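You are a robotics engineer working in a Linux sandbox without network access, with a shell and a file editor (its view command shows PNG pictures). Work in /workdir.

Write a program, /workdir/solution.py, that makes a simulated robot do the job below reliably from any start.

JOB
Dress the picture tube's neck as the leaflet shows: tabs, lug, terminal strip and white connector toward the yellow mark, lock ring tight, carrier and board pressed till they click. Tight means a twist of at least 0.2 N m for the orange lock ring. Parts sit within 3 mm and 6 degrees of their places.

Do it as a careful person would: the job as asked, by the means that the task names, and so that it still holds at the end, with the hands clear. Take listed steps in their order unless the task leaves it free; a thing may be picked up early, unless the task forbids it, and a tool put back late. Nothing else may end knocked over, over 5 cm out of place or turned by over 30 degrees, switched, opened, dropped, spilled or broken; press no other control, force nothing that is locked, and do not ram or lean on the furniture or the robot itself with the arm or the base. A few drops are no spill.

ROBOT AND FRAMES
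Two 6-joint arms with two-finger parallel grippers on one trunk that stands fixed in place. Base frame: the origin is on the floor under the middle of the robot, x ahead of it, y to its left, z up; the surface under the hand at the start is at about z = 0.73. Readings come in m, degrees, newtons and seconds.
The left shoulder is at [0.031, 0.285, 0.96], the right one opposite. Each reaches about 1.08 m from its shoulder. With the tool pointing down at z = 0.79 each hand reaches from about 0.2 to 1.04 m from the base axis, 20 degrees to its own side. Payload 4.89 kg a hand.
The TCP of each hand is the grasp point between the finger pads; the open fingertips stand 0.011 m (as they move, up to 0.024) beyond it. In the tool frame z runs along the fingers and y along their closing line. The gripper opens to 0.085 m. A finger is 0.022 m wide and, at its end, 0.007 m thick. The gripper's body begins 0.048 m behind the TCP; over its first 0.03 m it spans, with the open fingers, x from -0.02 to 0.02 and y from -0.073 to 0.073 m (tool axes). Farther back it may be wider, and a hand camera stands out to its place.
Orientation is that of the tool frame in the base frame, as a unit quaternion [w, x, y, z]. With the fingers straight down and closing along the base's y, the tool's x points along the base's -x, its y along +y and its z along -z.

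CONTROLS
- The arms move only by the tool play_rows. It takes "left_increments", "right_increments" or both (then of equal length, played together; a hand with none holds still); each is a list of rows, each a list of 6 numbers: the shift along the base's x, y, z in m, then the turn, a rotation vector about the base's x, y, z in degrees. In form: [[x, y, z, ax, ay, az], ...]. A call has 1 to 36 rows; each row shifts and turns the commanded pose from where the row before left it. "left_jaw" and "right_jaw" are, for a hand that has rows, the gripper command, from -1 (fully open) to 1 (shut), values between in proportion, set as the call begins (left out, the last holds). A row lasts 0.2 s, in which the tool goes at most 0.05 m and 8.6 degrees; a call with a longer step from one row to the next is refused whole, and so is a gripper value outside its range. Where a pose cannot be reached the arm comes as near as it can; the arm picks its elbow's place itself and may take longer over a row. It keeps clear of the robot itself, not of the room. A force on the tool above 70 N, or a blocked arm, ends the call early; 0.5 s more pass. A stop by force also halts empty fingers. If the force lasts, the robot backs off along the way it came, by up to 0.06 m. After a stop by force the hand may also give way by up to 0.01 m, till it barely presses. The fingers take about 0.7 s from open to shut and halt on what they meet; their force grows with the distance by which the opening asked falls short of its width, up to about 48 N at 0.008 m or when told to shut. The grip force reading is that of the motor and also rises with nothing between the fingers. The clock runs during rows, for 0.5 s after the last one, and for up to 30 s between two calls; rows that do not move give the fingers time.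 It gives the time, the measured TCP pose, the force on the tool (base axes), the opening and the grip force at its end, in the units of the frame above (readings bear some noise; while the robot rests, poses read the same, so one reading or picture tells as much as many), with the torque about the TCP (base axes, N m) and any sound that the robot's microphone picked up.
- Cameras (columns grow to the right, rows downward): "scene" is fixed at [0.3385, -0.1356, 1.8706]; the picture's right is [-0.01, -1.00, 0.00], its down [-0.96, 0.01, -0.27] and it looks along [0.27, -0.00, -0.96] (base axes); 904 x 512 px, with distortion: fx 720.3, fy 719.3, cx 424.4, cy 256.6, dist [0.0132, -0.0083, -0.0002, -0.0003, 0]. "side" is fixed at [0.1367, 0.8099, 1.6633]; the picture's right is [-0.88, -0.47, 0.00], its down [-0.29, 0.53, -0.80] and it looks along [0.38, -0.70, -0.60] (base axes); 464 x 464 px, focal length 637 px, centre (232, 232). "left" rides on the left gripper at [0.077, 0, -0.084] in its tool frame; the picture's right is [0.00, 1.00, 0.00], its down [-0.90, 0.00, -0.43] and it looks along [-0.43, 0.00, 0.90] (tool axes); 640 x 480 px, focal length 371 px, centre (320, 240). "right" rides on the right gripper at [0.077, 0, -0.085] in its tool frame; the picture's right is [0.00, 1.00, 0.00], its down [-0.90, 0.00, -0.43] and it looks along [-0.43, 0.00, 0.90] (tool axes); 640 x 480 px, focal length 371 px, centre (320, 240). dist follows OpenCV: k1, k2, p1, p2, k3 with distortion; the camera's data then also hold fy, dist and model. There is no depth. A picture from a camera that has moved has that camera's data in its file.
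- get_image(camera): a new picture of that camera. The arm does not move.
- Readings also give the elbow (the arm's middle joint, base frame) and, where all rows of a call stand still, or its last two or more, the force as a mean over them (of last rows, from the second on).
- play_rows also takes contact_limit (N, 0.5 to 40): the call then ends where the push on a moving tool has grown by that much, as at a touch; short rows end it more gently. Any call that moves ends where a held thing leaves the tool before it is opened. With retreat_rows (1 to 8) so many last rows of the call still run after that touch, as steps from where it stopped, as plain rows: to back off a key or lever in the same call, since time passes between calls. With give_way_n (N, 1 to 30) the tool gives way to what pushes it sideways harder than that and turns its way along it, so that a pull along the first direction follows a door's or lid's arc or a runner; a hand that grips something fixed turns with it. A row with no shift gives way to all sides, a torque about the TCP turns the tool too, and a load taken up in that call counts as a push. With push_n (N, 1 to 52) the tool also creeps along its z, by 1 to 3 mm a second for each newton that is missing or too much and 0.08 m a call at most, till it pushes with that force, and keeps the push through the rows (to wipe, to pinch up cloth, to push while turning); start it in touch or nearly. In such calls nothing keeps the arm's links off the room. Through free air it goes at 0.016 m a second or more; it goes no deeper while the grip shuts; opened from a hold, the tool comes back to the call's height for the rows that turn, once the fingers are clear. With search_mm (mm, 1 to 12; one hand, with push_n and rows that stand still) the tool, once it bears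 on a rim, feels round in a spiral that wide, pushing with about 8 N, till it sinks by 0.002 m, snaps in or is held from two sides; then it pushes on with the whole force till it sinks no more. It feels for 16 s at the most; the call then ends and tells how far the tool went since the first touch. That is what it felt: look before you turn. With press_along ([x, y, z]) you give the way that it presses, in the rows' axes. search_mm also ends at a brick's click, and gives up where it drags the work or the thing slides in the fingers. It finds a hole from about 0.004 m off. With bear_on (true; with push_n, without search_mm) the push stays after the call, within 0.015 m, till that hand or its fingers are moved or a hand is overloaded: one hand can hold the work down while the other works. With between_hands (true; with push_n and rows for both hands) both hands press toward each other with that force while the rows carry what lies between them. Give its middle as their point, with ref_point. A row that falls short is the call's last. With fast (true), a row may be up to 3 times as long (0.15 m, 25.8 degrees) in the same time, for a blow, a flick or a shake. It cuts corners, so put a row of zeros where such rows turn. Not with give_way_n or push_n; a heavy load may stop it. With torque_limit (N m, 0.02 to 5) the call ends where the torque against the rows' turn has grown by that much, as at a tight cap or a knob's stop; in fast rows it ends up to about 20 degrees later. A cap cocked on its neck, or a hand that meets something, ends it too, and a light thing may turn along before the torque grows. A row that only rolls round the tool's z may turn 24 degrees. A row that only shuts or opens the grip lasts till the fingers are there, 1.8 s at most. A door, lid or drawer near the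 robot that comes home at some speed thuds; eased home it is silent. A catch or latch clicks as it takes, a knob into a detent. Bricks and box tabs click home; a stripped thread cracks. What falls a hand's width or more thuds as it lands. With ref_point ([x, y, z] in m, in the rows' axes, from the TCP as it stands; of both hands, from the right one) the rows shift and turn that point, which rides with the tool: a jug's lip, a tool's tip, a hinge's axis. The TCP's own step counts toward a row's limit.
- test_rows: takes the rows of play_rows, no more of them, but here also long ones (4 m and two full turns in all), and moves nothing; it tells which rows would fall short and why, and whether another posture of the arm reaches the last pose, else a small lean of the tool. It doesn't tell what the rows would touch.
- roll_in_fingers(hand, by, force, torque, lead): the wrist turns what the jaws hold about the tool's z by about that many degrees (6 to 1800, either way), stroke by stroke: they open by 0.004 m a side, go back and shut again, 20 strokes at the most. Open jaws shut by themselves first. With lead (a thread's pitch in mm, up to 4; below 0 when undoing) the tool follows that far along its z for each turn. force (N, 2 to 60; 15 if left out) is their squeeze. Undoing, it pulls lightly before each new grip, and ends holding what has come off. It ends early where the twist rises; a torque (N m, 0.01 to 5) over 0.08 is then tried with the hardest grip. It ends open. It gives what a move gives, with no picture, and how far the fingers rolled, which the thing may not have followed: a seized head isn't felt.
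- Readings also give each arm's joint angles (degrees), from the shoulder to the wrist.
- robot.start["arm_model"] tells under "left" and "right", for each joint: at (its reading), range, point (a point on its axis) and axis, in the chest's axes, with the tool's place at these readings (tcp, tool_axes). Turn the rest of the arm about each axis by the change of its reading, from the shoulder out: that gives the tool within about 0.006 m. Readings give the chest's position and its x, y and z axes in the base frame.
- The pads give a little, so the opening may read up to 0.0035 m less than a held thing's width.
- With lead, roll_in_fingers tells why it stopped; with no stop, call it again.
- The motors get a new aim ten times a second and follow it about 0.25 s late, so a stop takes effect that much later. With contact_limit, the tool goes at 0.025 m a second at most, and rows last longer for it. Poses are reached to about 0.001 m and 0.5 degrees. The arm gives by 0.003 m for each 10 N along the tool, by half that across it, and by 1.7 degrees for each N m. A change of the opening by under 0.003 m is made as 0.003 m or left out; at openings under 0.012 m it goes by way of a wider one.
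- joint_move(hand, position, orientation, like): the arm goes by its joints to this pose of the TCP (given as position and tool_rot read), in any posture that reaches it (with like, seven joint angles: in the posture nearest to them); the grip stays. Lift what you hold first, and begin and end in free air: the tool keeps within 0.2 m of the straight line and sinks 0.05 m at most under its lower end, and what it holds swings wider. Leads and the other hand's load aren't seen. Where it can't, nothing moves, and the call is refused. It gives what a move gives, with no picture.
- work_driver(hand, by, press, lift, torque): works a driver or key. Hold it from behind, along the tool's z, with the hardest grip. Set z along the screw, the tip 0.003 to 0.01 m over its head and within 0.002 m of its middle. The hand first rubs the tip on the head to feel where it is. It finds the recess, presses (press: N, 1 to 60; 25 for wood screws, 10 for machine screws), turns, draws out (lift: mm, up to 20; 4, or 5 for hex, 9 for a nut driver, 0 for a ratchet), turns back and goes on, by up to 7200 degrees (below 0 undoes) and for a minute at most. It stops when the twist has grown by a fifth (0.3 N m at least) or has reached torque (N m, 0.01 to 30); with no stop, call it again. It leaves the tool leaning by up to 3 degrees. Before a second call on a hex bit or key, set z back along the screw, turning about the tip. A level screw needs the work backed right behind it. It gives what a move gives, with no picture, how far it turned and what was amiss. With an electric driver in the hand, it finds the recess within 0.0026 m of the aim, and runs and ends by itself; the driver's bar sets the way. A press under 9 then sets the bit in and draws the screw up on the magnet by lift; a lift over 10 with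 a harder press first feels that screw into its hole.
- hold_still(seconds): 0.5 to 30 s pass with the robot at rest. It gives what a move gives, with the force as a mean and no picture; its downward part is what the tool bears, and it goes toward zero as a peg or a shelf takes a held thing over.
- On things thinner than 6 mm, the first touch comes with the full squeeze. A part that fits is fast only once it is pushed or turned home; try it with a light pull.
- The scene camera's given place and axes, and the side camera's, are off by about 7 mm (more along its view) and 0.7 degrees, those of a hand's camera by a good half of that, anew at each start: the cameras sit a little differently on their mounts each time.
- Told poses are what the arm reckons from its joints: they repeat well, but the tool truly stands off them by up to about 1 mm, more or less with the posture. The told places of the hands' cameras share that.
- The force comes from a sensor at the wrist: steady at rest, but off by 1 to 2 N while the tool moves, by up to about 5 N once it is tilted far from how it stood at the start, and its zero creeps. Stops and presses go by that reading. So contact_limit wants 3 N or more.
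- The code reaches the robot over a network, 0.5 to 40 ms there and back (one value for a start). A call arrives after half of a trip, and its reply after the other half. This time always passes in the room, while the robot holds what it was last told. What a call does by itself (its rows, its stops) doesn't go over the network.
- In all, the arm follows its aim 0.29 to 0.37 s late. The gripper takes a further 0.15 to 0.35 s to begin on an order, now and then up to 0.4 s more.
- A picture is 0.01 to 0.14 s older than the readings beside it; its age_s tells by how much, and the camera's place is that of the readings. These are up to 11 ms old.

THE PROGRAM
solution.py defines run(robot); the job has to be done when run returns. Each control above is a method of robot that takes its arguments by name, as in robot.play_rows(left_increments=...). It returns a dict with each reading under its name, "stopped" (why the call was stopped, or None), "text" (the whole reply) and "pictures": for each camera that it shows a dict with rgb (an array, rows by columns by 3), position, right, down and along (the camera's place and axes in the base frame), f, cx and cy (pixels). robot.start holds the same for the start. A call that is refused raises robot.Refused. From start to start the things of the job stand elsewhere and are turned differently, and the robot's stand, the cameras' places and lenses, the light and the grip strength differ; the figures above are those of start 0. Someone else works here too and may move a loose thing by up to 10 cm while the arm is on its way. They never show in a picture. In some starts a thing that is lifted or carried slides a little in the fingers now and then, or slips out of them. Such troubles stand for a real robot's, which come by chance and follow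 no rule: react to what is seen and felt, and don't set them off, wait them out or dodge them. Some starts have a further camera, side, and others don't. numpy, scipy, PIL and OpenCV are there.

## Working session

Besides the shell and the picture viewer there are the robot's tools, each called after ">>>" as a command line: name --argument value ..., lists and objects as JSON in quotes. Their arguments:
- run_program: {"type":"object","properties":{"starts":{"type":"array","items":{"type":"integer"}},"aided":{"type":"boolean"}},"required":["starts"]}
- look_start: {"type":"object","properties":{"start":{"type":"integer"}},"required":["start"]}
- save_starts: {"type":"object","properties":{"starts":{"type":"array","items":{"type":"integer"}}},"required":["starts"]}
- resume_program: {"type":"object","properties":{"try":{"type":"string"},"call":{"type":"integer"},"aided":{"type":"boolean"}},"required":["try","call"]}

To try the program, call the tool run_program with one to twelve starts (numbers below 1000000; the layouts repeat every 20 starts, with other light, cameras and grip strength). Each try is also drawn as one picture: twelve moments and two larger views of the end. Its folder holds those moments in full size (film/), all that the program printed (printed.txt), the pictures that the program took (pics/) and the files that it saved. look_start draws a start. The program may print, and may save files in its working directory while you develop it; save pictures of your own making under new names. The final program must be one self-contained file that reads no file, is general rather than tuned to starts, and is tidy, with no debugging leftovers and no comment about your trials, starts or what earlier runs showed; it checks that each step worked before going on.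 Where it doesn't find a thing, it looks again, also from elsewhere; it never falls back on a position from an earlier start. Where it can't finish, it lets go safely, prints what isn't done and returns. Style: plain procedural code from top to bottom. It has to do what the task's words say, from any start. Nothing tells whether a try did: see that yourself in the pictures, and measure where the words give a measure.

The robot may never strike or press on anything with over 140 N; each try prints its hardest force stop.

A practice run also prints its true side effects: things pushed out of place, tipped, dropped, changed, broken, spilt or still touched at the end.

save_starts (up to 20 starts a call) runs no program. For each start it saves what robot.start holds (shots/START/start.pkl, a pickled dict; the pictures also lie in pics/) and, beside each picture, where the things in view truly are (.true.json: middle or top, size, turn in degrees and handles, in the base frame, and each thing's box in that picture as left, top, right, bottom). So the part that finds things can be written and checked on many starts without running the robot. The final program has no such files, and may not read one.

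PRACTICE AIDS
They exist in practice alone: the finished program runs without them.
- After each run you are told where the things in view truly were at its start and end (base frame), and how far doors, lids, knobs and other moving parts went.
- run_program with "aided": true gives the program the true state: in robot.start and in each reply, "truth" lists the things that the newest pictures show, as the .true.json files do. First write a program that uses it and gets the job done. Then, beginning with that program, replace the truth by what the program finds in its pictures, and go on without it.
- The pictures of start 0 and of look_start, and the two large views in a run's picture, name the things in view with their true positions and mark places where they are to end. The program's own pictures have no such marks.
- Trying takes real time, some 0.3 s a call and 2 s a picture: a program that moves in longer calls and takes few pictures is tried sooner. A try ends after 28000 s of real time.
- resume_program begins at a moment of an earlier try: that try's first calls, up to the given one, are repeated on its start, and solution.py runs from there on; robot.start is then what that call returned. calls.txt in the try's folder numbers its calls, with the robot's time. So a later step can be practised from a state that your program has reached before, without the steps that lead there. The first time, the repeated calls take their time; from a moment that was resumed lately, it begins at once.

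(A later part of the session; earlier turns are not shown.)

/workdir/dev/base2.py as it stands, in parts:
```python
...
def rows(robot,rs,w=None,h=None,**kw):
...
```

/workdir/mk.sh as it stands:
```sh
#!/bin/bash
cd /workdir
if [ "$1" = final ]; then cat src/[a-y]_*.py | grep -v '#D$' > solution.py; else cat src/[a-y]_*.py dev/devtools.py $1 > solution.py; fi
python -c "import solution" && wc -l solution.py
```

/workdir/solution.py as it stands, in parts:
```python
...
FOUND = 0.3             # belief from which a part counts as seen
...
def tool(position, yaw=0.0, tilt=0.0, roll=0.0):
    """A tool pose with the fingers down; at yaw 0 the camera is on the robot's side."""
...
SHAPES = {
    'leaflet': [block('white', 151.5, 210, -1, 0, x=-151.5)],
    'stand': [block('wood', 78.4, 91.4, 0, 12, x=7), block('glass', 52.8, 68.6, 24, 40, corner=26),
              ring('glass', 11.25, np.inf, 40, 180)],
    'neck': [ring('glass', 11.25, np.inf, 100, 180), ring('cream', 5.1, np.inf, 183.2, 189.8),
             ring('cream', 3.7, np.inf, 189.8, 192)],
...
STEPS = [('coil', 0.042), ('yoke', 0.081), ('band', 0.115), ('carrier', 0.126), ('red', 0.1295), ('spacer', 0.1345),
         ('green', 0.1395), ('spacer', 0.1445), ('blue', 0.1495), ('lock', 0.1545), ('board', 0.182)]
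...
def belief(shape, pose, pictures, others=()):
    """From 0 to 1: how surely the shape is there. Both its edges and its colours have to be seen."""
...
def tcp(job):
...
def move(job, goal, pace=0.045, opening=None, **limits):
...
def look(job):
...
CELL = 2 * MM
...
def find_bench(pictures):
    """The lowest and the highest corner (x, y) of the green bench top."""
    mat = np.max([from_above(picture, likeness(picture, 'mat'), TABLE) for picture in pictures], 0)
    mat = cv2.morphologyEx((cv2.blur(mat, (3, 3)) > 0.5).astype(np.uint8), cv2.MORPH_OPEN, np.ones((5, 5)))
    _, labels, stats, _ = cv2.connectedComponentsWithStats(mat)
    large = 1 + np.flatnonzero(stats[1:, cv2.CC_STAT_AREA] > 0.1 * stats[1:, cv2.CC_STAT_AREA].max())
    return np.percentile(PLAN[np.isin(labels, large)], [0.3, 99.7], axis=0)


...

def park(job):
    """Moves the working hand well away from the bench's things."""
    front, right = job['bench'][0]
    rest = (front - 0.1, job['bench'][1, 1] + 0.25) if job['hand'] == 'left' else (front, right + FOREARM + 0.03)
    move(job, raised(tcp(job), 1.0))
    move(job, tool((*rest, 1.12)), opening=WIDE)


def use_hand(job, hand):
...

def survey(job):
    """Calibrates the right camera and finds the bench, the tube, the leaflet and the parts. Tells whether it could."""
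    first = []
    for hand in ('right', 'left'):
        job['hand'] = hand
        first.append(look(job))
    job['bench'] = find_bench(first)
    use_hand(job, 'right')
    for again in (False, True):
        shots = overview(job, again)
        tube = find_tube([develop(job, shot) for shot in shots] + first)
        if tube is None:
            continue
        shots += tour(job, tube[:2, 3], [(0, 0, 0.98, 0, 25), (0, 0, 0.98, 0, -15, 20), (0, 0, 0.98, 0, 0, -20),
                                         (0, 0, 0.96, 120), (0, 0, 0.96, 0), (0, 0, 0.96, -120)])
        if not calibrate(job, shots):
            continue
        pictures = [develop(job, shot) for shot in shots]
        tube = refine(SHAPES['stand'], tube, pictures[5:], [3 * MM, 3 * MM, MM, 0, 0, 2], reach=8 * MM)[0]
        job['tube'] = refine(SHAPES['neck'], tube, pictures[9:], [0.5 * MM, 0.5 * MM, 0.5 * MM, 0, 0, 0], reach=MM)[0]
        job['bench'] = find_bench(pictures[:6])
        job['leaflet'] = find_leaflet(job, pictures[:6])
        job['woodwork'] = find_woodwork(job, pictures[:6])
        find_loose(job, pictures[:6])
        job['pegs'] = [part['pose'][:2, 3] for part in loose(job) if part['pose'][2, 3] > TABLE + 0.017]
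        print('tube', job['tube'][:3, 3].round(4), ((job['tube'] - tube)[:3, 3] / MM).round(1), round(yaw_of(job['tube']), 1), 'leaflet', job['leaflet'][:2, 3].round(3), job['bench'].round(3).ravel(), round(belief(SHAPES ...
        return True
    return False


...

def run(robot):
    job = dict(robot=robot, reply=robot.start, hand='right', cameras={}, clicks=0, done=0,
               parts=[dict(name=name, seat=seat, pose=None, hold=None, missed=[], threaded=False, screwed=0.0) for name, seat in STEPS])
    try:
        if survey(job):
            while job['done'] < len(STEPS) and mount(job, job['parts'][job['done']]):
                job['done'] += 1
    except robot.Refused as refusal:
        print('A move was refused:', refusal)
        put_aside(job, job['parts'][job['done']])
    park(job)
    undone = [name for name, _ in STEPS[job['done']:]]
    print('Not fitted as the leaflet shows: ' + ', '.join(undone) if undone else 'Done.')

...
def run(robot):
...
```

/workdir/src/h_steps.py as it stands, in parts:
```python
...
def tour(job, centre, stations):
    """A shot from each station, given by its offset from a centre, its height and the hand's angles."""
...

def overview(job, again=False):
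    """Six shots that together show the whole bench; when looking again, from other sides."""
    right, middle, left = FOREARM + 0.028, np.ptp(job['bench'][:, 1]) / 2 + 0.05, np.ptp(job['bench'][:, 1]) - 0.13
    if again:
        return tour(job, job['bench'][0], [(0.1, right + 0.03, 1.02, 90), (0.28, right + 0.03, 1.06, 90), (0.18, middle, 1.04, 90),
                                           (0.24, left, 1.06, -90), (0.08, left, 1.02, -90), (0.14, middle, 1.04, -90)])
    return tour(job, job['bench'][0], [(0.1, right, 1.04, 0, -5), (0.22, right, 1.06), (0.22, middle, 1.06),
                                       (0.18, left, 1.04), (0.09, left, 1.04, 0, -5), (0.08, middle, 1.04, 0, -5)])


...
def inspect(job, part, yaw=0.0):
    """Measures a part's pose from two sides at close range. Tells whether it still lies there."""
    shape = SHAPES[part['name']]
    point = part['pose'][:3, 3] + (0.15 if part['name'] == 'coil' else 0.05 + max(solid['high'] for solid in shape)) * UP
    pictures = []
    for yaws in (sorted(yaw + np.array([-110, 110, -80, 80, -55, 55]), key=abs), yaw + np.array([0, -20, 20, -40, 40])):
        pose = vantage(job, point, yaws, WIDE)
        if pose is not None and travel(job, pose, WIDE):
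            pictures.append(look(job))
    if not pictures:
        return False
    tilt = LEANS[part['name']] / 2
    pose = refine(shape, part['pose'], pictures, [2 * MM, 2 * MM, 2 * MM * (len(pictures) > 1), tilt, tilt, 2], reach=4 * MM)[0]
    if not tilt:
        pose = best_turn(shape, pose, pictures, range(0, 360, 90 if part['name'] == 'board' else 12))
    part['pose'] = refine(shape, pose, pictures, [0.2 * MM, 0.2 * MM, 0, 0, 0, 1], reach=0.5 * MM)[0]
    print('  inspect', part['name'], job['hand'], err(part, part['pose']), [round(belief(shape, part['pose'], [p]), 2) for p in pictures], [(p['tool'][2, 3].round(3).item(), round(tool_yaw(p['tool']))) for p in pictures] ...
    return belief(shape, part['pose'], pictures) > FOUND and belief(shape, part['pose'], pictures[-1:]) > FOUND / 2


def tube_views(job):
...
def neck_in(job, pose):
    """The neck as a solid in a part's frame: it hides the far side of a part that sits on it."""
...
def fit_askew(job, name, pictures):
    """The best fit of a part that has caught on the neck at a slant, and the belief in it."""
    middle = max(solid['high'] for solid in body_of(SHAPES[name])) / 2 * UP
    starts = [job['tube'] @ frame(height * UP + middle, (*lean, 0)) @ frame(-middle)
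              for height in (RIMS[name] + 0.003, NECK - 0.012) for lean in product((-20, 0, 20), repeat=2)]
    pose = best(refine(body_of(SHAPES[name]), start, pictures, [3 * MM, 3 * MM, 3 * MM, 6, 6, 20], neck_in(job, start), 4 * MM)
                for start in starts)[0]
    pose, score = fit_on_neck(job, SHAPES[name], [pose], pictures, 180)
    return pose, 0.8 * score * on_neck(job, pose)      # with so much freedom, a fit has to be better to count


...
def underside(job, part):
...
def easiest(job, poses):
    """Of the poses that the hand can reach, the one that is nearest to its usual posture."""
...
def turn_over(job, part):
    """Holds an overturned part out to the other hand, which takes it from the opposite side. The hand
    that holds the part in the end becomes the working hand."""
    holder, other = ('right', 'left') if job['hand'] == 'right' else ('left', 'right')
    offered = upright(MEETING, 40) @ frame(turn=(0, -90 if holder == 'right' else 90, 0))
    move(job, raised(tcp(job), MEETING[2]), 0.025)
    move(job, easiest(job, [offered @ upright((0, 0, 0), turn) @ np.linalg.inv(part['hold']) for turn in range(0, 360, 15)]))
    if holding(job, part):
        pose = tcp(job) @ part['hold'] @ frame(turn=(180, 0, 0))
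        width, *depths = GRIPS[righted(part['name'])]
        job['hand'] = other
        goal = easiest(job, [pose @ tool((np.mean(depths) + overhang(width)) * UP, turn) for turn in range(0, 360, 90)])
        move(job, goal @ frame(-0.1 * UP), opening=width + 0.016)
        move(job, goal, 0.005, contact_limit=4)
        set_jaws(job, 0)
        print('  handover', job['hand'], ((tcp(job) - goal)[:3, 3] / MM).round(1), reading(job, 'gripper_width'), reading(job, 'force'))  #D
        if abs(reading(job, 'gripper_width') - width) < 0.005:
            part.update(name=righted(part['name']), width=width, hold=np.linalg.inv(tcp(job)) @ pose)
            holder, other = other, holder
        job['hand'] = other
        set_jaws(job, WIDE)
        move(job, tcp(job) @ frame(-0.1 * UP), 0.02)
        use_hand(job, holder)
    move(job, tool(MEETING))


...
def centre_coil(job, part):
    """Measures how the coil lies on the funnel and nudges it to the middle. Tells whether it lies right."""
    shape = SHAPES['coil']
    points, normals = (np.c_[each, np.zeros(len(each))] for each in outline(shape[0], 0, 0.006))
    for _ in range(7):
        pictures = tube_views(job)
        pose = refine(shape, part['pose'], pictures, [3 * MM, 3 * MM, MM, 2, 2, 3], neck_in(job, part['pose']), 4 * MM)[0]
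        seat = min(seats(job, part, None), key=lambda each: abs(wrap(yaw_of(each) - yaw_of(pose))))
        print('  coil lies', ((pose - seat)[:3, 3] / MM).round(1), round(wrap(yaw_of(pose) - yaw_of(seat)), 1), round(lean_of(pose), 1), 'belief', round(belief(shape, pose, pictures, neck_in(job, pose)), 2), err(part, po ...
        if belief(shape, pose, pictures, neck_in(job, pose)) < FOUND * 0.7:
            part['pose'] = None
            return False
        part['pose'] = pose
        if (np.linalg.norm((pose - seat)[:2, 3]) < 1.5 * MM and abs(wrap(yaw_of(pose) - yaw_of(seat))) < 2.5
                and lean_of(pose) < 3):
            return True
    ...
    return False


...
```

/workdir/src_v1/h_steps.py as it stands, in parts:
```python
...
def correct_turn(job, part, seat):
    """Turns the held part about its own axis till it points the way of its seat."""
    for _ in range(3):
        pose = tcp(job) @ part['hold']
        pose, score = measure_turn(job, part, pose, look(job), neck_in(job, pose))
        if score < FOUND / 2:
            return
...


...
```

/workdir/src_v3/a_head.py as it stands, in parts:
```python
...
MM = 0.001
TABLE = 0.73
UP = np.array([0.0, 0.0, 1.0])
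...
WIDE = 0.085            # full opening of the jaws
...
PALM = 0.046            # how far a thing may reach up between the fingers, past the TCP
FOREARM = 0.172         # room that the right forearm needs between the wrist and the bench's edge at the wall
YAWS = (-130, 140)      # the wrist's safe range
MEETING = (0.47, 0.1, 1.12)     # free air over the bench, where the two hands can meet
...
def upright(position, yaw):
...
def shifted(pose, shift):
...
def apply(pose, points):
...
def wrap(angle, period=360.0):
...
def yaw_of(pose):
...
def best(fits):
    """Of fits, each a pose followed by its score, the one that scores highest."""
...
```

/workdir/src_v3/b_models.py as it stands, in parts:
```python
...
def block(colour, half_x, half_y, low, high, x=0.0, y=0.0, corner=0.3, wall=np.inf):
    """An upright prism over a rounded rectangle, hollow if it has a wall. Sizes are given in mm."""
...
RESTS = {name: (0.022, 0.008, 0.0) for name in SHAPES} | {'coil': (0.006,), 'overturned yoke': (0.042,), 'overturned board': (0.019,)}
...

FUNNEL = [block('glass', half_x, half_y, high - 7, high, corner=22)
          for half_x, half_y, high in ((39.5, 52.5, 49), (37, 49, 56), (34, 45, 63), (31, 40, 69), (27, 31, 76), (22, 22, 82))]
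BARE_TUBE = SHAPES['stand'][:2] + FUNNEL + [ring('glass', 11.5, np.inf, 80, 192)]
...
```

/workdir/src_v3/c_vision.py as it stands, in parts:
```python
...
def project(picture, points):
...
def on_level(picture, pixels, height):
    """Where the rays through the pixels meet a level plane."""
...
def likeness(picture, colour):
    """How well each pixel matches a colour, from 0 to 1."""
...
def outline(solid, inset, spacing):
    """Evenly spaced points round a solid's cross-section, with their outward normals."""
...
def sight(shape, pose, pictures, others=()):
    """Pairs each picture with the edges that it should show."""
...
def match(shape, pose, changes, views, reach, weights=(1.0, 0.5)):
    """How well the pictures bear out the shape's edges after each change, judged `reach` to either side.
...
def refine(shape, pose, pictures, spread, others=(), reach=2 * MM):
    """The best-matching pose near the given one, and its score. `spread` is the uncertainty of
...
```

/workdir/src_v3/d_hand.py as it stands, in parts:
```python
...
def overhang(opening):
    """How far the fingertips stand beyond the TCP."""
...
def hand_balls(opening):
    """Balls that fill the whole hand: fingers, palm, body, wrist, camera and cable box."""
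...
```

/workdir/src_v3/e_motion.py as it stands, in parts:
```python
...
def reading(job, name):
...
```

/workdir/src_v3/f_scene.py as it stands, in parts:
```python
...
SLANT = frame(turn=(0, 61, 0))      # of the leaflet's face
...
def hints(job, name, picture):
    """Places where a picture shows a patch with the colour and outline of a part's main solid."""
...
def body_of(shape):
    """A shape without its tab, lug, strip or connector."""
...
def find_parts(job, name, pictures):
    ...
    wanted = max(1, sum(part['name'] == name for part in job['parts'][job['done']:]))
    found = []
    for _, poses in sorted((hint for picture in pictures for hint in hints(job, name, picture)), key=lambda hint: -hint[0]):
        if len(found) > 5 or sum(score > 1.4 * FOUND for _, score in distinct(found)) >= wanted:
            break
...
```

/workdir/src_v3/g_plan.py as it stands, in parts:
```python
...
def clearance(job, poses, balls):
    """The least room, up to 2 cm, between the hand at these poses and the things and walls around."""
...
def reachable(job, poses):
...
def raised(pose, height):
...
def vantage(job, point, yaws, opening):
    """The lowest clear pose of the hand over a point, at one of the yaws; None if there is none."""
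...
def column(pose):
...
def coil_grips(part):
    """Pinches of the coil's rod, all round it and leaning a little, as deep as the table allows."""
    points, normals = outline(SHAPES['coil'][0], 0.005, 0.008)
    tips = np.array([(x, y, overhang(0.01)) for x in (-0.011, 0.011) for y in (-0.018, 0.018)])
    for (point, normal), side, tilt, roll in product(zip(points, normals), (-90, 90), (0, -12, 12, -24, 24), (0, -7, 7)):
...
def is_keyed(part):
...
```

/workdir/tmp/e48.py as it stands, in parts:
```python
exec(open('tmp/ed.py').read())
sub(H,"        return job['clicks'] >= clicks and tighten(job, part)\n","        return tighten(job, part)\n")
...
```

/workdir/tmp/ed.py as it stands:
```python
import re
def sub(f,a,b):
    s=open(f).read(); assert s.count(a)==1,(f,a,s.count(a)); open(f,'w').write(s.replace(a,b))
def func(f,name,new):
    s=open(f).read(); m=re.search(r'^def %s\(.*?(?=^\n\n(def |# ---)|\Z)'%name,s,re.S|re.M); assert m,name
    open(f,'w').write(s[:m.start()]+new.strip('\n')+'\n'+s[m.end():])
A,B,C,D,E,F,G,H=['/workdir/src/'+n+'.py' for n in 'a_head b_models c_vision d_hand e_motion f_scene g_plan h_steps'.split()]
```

```bash
cd /workdir && cat > tmp/e49.py <<'EOF'
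exec(open('tmp/ed.py').read())
sub(F,'''of the green bench top."""''','''of the green bench top; None if unseen."""''')
sub(F,"""    _, labels, stats, _ = cv2.connectedComponentsWithStats(mat)
""","""    if mat.sum() * CELL ** 2 < 0.02:
        return None
    _, labels, stats, _ = cv2.connectedComponentsWithStats(mat)
""")
sub(H,'''def survey(job):
    """Calibrates the right camera and finds the bench, the tube, the leaflet and the parts. Tells whether it could."""
    first = []
    for hand in ('right', 'left'):
        job['hand'] = hand
        first.append(look(job))
    job['bench'] = find_bench(first)
    use_hand(job, 'right')
''','''def look_for_bench(job):
    """Notes where the bench is, turning the hands round where they stand till it shows. Returns the pictures."""
    pictures = []
    for yaw in (None, 90, -90):
        for hand in ('right', 'left'):
            job['hand'] = hand
            if yaw is not None:
                move(job, tool(tcp(job)[:3, 3], yaw))
            pictures.append(look(job))
        job['bench'] = find_bench(pictures)
        if job['bench'] is not None:
            break
    return pictures


def survey(job):
    """Calibrates the right camera and finds the bench, the tube, the leaflet and the parts. Tells whether it could."""
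    first = look_for_bench(job)
    if job['bench'] is None:
        return False
    use_hand(job, 'right')
''')
sub(H,"""        job['bench'] = find_bench(pictures[:6])
""","""        bench = find_bench(pictures[:6])
        if bench is None or belief(SHAPES['neck'], job['tube'], pictures[9:]) < FOUND * 0.7:
            continue
        job['bench'] = bench
""")
sub(H,"hand='right', cameras={}, clicks=0, done=0,\n               parts=[dict(name=name, seat=seat, pose=None, hold=None, missed=[], threaded=False, screwed=0.0) for name, seat in STEPS])",
"hand='right', cameras={}, bench=None, parts=parts, done=0, clicks=0)")
sub(H,"def run(robot):\n","""def run(robot):
    parts = [dict(name=name, seat=seat, pose=None, hold=None, missed=[], threaded=False, screwed=0.0)
             for name, seat in STEPS]
""")
sub(H,"    park(job)\n    undone","    if job['bench'] is not None:\n        park(job)\n    undone")
EOF
python tmp/e49.py; ./mk.sh final; grep -h '^tube' runs/0[23]*/printed.txt | awk '{print $NF}' | sort | tr '\n' ' '; echo; awk 'length>120{print FILENAME":"FNR": "$0}' src/*.py | grep -v '#D$'; python -m pyflakes solution.py 2>&1 | head; python - <<'EOF'
import re
s=open('/workdir/solution.py').read()
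for n in re.findall(r'^def (\w+)',s,re.M)+re.findall(r'^([A-Z_]+) =',s,re.M):
    if len(re.findall(r'\b'+n+r'\b',s))<2: print('unused',n)
EOF
```

```text
1521 solution.py
0.46 0.47 0.47 0.47 0.47 0.47 0.48 0.48 0.48 0.48 0.48 0.48 0.48 0.48 0.49 0.49 0.49 0.49 0.49 0.49 0.5 0.5 0.5 0.5 
src/b_models.py:65: RESTS = {name: (0.022, 0.008, 0.0) for name in SHAPES} | {'coil': (0.006,), 'overturned yoke': (0.042,), 'overturned board': (0.019,)}
src/b_models.py:69:           for half_x, half_y, high in ((39.5, 52.5, 49), (37, 49, 56), (34, 45, 63), (31, 40, 69), (27, 31, 76), (22, 22, 82))]
src/c_vision.py:20:         hue, saturation, brightness = cv2.split(cv2.cvtColor(np.nan_to_num(np.exp(picture['tone']) - 0.1), cv2.COLOR_RGB2HSV))
src/c_vision.py:24:         miss += np.abs(np.log(np.clip(brightness, 0.01, 1) / np.clip(brightness, 0.01, None).clip(*brightnesses))) / 0.45
src/c_vision.py:37:     points = solid['middle'] + np.sign(normals) * (solid['half'] - solid['corner']) + (solid['corner'] - inset) * normals
src/c_vision.py:71:                 rows.append(np.c_[points, level * ones, sign * normals, 0 * ones, room * ones, number * ones, ones][seen])
src/c_vision.py:121:             points = np.r_[rows[:, :3] - np.minimum(step, rows[:, 6:7]) * rows[:, 3:6], rows[:, :3] + step * rows[:, 3:6]]
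src/c_vision.py:132:             total += np.nansum(weights[0] * contrast / (contrast + 0.5) + weights[1] * ending * rows[:, 8], 1) / len(edges)
src/e_motion.py:67:     """Brings the fingertips closely over their place at the goal. The last bit is made with the wrist, whose steps are finer."""
src/e_motion.py:100:     return dict(raw=np.array(image['rgb']), camera=camera, f=image['f'], centre=np.array([image['cx'], image['cy']]) - 0.5,
src/f_scene.py:42:         for blob, yaw in product((blob for blob in blobs if 180 < len(blob) * (CELL / MM) ** 2 < 600), range(-180, 180, 5)):
src/f_scene.py:72:         scores = np.array([match(shape, trial @ SLANT, changes, sight(shape, trial @ SLANT, pictures), step) for trial in trials])
src/f_scene.py:107:         yield response[row, column], [upright(on_level(picture, pixel, TABLE + rest + solid['high']) - solid['high'] * UP, yaw)
src/f_scene.py:134:     for _, poses in sorted((hint for picture in pictures for hint in hints(job, name, picture)), key=lambda hint: -hint[0]):
src/g_plan.py:35:     gaps = [np.min(tree.query(middles, distance_upper_bound=0.09)[0] - radii) - margin for tree, margin in job['obstacles']]
src/g_plan.py:91:     for (point, normal), side, tilt, roll in product(zip(points, normals), (-90, 90), (0, -12, 12, -24, 24), (0, -7, 7)):
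src/g_plan.py:128:         if part['name'] == 'board' and leaning and turn % 180 == 0:     # by the connector, if there is no room beside it
src/g_plan.py:156:                 options.append((cost + 2 * misses + np.abs(yaws).sum() / 300 + 5 * poses[0][0, 3], grip, width, width + spare, seat))
src/h_steps.py:32:         return tour(job, job['bench'][0], [(0.1, right + 0.03, 1.02, 90), (0.28, right + 0.03, 1.06, 90), (0.18, middle, 1.04, 90),
src/h_steps.py:115:     point = part['pose'][:3, 3] + (0.15 if part['name'] == 'coil' else 0.05 + max(solid['high'] for solid in shape)) * UP
src/h_steps.py:124:     pose = refine(shape, part['pose'], pictures, [2 * MM, 2 * MM, 2 * MM * (len(pictures) > 1), tilt, tilt, 2], reach=4 * MM)[0]
src/h_steps.py:160:     pose = best(refine(body_of(SHAPES[name]), start, pictures, [3 * MM, 3 * MM, 3 * MM, 6, 6, 20], neck_in(job, start), 4 * MM)
src/h_steps.py:252:     """Grips a part that is on the neck but not yet as it should be. Low down, the hand leans to clear the neck's tip."""
src/h_steps.py:311:     move(job, easiest(job, [offered @ upright((0, 0, 0), turn) @ np.linalg.inv(part['hold']) for turn in range(0, 360, 15)]))
src/h_steps.py:343:                 (-0.06, 0.3, 1.04, 0, -5), (-0.03, 0.2, 1.0, 100), (0, 0.22, 1.0, 0, 25), (-0.07, 0.12, 1.02, 0, -10, -20),
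src/h_steps.py:362:             if (YAWS[0] < yaw < YAWS[1] and clearance(job, column(start) + [shifted(end, 0.003 * UP)], hand_balls(0)) > 0
src/h_steps.py:378:         pose = refine(shape, part['pose'], pictures, [3 * MM, 3 * MM, MM, 2, 2, 3], neck_in(job, part['pose']), 4 * MM)[0]
src/h_steps.py:434:     """Turns the held part about its own axis till it points the way of its seat. The flat fingers keep the board true."""
src/h_steps.py:453:     offsets = [apply(upright((0, 0, 0), angle), (radius * MM, 0, 0)) for radius, count in ((0, 2), (0.7, 6), (0, 1), (1.3, 8), (2, 8))
src/h_steps.py:485:     lowest = max(top - PALM - (tcp(job)[2, 3] - underside(job, part)), seat[2, 3] + (0.003 if part['name'] == 'spacer' else -0.002))
src/h_steps.py:491:     proud = 0.011 if part['name'] in ('carrier', 'lock', 'board') else 0.004     # those are yet to be pressed or screwed home
src/h_steps.py:503:     while job['clicks'] == clicks and pushed < most * MM and reading(job, 'force')[2] - rest < most and tcp(job)[2, 3] > floor:
src/h_steps.py:517:     goal = tool(apply(job['tube'], (part['seat'] + 0.03 + overhang(opening)) * UP), wrap(yaw_of(job['tube']) + turn, 180))
src/h_steps.py:539:             ends = apply(job['tube'], [radius * arc + (part['seat'] + 0.0025) * UP for radius in np.linspace(0.0315, 0.033, 4)])
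src/h_steps.py:540:             seen = cv2.remap(likeness(picture, part['name']), project(picture, ends).astype(np.float32), None, cv2.INTER_LINEAR).mean(0)
python3.13: No module named pyflakes
unused run
```

```bash
cd /workdir && cat > tmp/e50.py <<'EOF'
exec(open('tmp/ed.py').read())
sub(B,"""RESTS = {name: (0.022, 0.008, 0.0) for name in SHAPES} | {'coil': (0.006,), 'overturned yoke': (0.042,), 'overturned board': (0.019,)}
LEANS = {name: 0 for name in SHAPES} | {'coil': 3, 'overturned yoke': 8, 'overturned board': 8}
""","""RESTS = {name: (0.022, 0.008, 0.0) for name in SHAPES}
RESTS.update({'coil': (0.006,), 'overturned yoke': (0.042,), 'overturned board': (0.019,)})
LEANS = {name: 0 for name in SHAPES}
LEANS.update({'coil': 3, 'overturned yoke': 8, 'overturned board': 8})
""")
sub(B,"""FUNNEL = [block('glass', half_x, half_y, high - 7, high, corner=22)
          for half_x, half_y, high in ((39.5""","""# What the hands keep clear of.
FUNNEL = [block('glass', half_x, half_y, high - 7, high, corner=22) for half_x, half_y, high in
          ((39.5""")
sub(C,"""        hue, saturation, brightness = cv2.split(cv2.cvtColor(np.nan_to_num(np.exp(picture['tone']) - 0.1), cv2.COLOR_RGB2HSV))
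""","""        rgb = np.nan_to_num(np.exp(picture['tone']) - 0.1)
        hue, saturation, brightness = cv2.split(cv2.cvtColor(rgb, cv2.COLOR_RGB2HSV))
""")
sub(C,"np.abs(np.log(np.clip(brightness, 0.01, 1) / np.clip(brightness, 0.01, None).clip(*brightnesses))) / 0.45","np.abs(np.log(brightness.clip(0.01, 1) / brightness.clip(0.01, 1).clip(*brightnesses))) / 0.45")
sub(C,"""    points = solid['middle'] + np.sign(normals) * (solid['half'] - solid['corner']) + (solid['corner'] - inset) * normals
""","""    centres = solid['middle'] + np.sign(normals) * (solid['half'] - solid['corner'])
    points = centres + (solid['corner'] - inset) * normals
""")
sub(C,"""                rows.append(np.c_[points, level * ones, sign * normals, 0 * ones, room * ones, number * ones, ones][seen])
""","""                edge = np.c_[points, level * ones, sign * normals, 0 * ones, room * ones, number * ones, ones]
                rows.append(edge[seen])
""")
sub(C,"""            points = np.r_[rows[:, :3] - np.minimum(step, rows[:, 6:7]) * rows[:, 3:6], rows[:, :3] + step * rows[:, 3:6]]
""","""            places, normals, room = rows[:, :3], rows[:, 3:6], rows[:, 6:7]
            points = np.r_[places - np.minimum(step, room) * normals, places + step * normals]
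""")
sub(C,"""            total += np.nansum(weights[0] * contrast / (contrast + 0.5) + weights[1] * ending * rows[:, 8], 1) / len(edges)
""","""            scores = weights[0] * contrast / (contrast + 0.5) + weights[1] * ending * rows[:, 8]
            total += np.nansum(scores, 1) / len(edges)
""")
sub(E,'''"""Brings the fingertips closely over their place at the goal. The last bit is made with the wrist, whose steps are finer."""''',
'''"""Brings the fingertips closely over their place at the goal, the last bit by the wrist's finer steps."""''')
sub(E,"""    return dict(raw=np.array(image['rgb']), camera=camera, f=image['f'], centre=np.array([image['cx'], image['cy']]) - 0.5,
                tool=tcp(job), opening=reading(job, 'gripper_width'))
""","""    return dict(raw=np.array(image['rgb']), camera=camera, tool=tcp(job), opening=reading(job, 'gripper_width'),
                f=image['f'], centre=np.array([image['cx'], image['cy']]) - 0.5)
""")
sub(F,"""        for blob, yaw in product((blob for blob in blobs if 180 < len(blob) * (CELL / MM) ** 2 < 600), range(-180, 180, 5)):
            pose = upright((*blob.mean(0), TABLE), yaw)""","""        marks = [blob.mean(0) for blob in blobs if 180 < len(blob) * (CELL / MM) ** 2 < 600]
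        for mark, yaw in product(marks, range(-180, 180, 5)):
            pose = upright((*mark, TABLE), yaw)""")
sub(F,"""        scores = np.array([match(shape, trial @ SLANT, changes, sight(shape, trial @ SLANT, pictures), step) for trial in trials])
""","""        scores = np.array([match(shape, trial @ SLANT, changes, sight(shape, trial @ SLANT, pictures), step)
                           for trial in trials])
""")
sub(F,"""        yield response[row, column], [upright(on_level(picture, pixel, TABLE + rest + solid['high']) - solid['high'] * UP, yaw)
                                      for rest in RESTS[name]]
""","""        tops = [on_level(picture, pixel, TABLE + rest + solid['high']) for rest in RESTS[name]]
        yield response[row, column], [upright(top - solid['high'] * UP, yaw) for top in tops]
""")
sub(F,"""    found = []
    for _, poses in sorted((hint for picture in pictures for hint in hints(job, name, picture)), key=lambda hint: -hint[0]):
""","""    found, candidates = [], [hint for picture in pictures for hint in hints(job, name, picture)]
    for _, poses in sorted(candidates, key=lambda hint: -hint[0]):
""")
sub(G,"- radii) - margin for tree, margin in job['obstacles']]","- radii) - margin\n            for tree, margin in job['obstacles']]")
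sub(G,"""    points, normals = outline(SHAPES['coil'][0], 0.005, 0.008)
""","""    rod = zip(*outline(SHAPES['coil'][0], 0.005, 0.008))
""")
sub(G,"product(zip(points, normals), (-90, 90)","product(rod, (-90, 90)")
sub(G,"# by the connector, if there is no room beside it","# by its connector, where room is short")
sub(G,"""                options.append((cost + 2 * misses + np.abs(yaws).sum() / 300 + 5 * poses[0][0, 3], grip, width, width + spare, seat))
""","""                strain = np.abs(yaws).sum() / 300 + 5 * poses[0][0, 3]
                options.append((cost + 2 * misses + strain, grip, width, width + spare, seat))
""")
func(H,'overview','''
def overview(job, again):
    """Six shots that together show the whole bench; when looking again, from other sides."""
    breadth = np.ptp(job['bench'][:, 1])
    right, middle, left = FOREARM + 0.028, breadth / 2 + 0.05, breadth - 0.13
    stations = [(0.1, right, 1.04, 0, -5), (0.22, right, 1.06), (0.22, middle, 1.06),
                (0.18, left, 1.04), (0.09, left, 1.04, 0, -5), (0.08, middle, 1.04, 0, -5)]
    if again:
        stations = [(0.1, right + 0.03, 1.02, 90), (0.28, right + 0.03, 1.06, 90), (0.18, middle, 1.04, 90),
                    (0.24, left, 1.06, -90), (0.08, left, 1.02, -90), (0.14, middle, 1.04, -90)]
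    return tour(job, job['bench'][0], stations)
''')
sub(H,"""    point = part['pose'][:3, 3] + (0.15 if part['name'] == 'coil' else 0.05 + max(solid['high'] for solid in shape)) * UP
    pictures = []
    for yaws in (sorted(yaw + np.array([-110, 110, -80, 80, -55, 55]), key=abs), yaw + np.array([0, -20, 20, -40, 40])):
        pose = vantage(job, point, yaws, WIDE)
""","""    height = 0.15 if part['name'] == 'coil' else 0.05 + max(solid['high'] for solid in shape)
    pictures = []
    for yaws in (sorted(yaw + np.array([-110, 110, -80, 80, -55, 55]), key=abs), yaw + np.array([0, -20, 20, -40, 40])):
        pose = vantage(job, part['pose'][:3, 3] + height * UP, yaws, WIDE)
""")
sub(H,"""    tilt = LEANS[part['name']] / 2
    pose = refine(shape, part['pose'], pictures, [2 * MM, 2 * MM, 2 * MM * (len(pictures) > 1), tilt, tilt, 2], reach=4 * MM)[0]
""","""    depth, tilt = 2 * MM * (len(pictures) > 1), LEANS[part['name']] / 2
    pose = refine(shape, part['pose'], pictures, [2 * MM, 2 * MM, depth, tilt, tilt, 2], reach=4 * MM)[0]
""")
sub(H,"""    middle = max(solid['high'] for solid in body_of(SHAPES[name])) / 2 * UP
""","""    body = body_of(SHAPES[name])
    middle = max(solid['high'] for solid in body) / 2 * UP
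""")
sub(H,"best(refine(body_of(SHAPES[name]), start,","best(refine(body, start,")
sub(H,"Low down, the hand leans to clear the neck's tip.","Low down, the hand leans to clear the tip.")
sub(H,"""    move(job, raised(tcp(job), MEETING[2]), 0.025)
    move(job, easiest(job, [offered @ upright((0, 0, 0), turn) @ np.linalg.inv(part['hold']) for turn in range(0, 360, 15)]))
""","""    offers = [offered @ upright((0, 0, 0), turn) @ np.linalg.inv(part['hold']) for turn in range(0, 360, 15)]
    move(job, raised(tcp(job), MEETING[2]), 0.025)
    move(job, easiest(job, offers))
""")
sub(H,"""                (-0.06, 0.3, 1.04, 0, -5), (-0.03, 0.2, 1.0, 100), (0, 0.22, 1.0, 0, 25), (-0.07, 0.12, 1.02, 0, -10, -20),
                (-0.04, 0.26, 1.0, 0, 0, 15), (-0.03, 0.2, 1.0, -100), (0.04, 0.24, 1.0, 0)]))
""","""                (-0.06, 0.3, 1.04, 0, -5), (-0.03, 0.2, 1.0, 100), (0, 0.22, 1.0, 0, 25),
                (-0.07, 0.12, 1.02, 0, -10, -20), (-0.04, 0.26, 1.0, 0, 0, 15), (-0.03, 0.2, 1.0, -100),
                (0.04, 0.24, 1.0, 0)]))
""")
sub(H,"""            if (YAWS[0] < yaw < YAWS[1] and clearance(job, column(start) + [shifted(end, 0.003 * UP)], hand_balls(0)) > 0
                    and reachable(job, [start])):
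""","""            poses = column(start) + [shifted(end, 0.003 * UP)]
            if YAWS[0] < yaw < YAWS[1] and clearance(job, poses, hand_balls(0)) > 0 and reachable(job, [start]):
""")
sub(H,"""        pictures = tube_views(job)
        pose = refine(shape, part['pose'], pictures, [3 * MM, 3 * MM, MM, 2, 2, 3], neck_in(job, part['pose']), 4 * MM)[0]
""","""        pictures, neck = tube_views(job), neck_in(job, part['pose'])
        pose = refine(shape, part['pose'], pictures, [3 * MM, 3 * MM, MM, 2, 2, 3], neck, 4 * MM)[0]
""")
sub(H,"        if belief(shape, pose, pictures, neck_in(job, pose)) < FOUND * 0.7:","        if belief(shape, pose, pictures, neck) < FOUND * 0.7:")
sub(H,'''    """Turns the held part about its own axis till it points the way of its seat. The flat fingers keep the board true."""
    for _ in range(3 * (is_keyed(part) and part['name'] != 'board')):
''','''    """Turns the held part about its own axis till it points the way of its seat."""
    if not is_keyed(part) or part['name'] == 'board':       # the flat fingers keep the board true
        return
    for _ in range(3):
''')
sub(H,"""    offsets = [apply(upright((0, 0, 0), angle), (radius * MM, 0, 0)) for radius, count in ((0, 2), (0.7, 6), (0, 1), (1.3, 8), (2, 8))
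               for angle in np.arange(count) * 360 / count]
""","""    offsets = [apply(upright((0, 0, 0), 360 * step / count), (radius * MM, 0, 0))
               for radius, count in ((0, 2), (0.7, 6), (0, 1), (1.3, 8), (2, 8)) for step in range(count)]
""")
sub(H,"""    lowest = max(top - PALM - (tcp(job)[2, 3] - underside(job, part)), seat[2, 3] + (0.003 if part['name'] == 'spacer' else -0.002))
""","""    lowest = max(top - PALM - (tcp(job)[2, 3] - underside(job, part)),
                 seat[2, 3] + (0.003 if part['name'] == 'spacer' else -0.002))
""")
sub(H,"     # those are yet to be pressed or screwed home","    # those aren't home till they are made fast")
sub(H,"""    while job['clicks'] == clicks and pushed < most * MM and reading(job, 'force')[2] - rest < most and tcp(job)[2, 3] > floor:
""","""    while (job['clicks'] == clicks and reading(job, 'force')[2] - rest < most
           and pushed < most * MM and tcp(job)[2, 3] > floor):
""")
sub(H,"""    goal = tool(apply(job['tube'], (part['seat'] + 0.03 + overhang(opening)) * UP), wrap(yaw_of(job['tube']) + turn, 180))
""","""    height = part['seat'] + 0.03 + overhang(opening)
    goal = tool(apply(job['tube'], height * UP), wrap(yaw_of(job['tube']) + turn, 180))
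""")
sub(H,"""            ends = apply(job['tube'], [radius * arc + (part['seat'] + 0.0025) * UP for radius in np.linspace(0.0315, 0.033, 4)])
            seen = cv2.remap(likeness(picture, part['name']), project(picture, ends).astype(np.float32), None, cv2.INTER_LINEAR).mean(0)
""","""            ends = [radius * arc + (part['seat'] + 0.0025) * UP for radius in np.linspace(0.0315, 0.033, 4)]
            pixels = project(picture, apply(job['tube'], ends)).astype(np.float32)
            seen = cv2.remap(likeness(picture, part['name']), pixels, None, cv2.INTER_LINEAR).mean(0)
""")
EOF
python tmp/e50.py; awk 'length>121{print FILENAME":"FNR": "$0}' src/*.py | grep -v '#D$'; ./mk.sh; rm -rf src_v3; cp -r src src_v3
```

```text
src/h_steps.py:499:     proud = 0.011 if part['name'] in ('carrier', 'lock', 'board') else 0.004    # those aren't home till they are made fast
1626 solution.py
```

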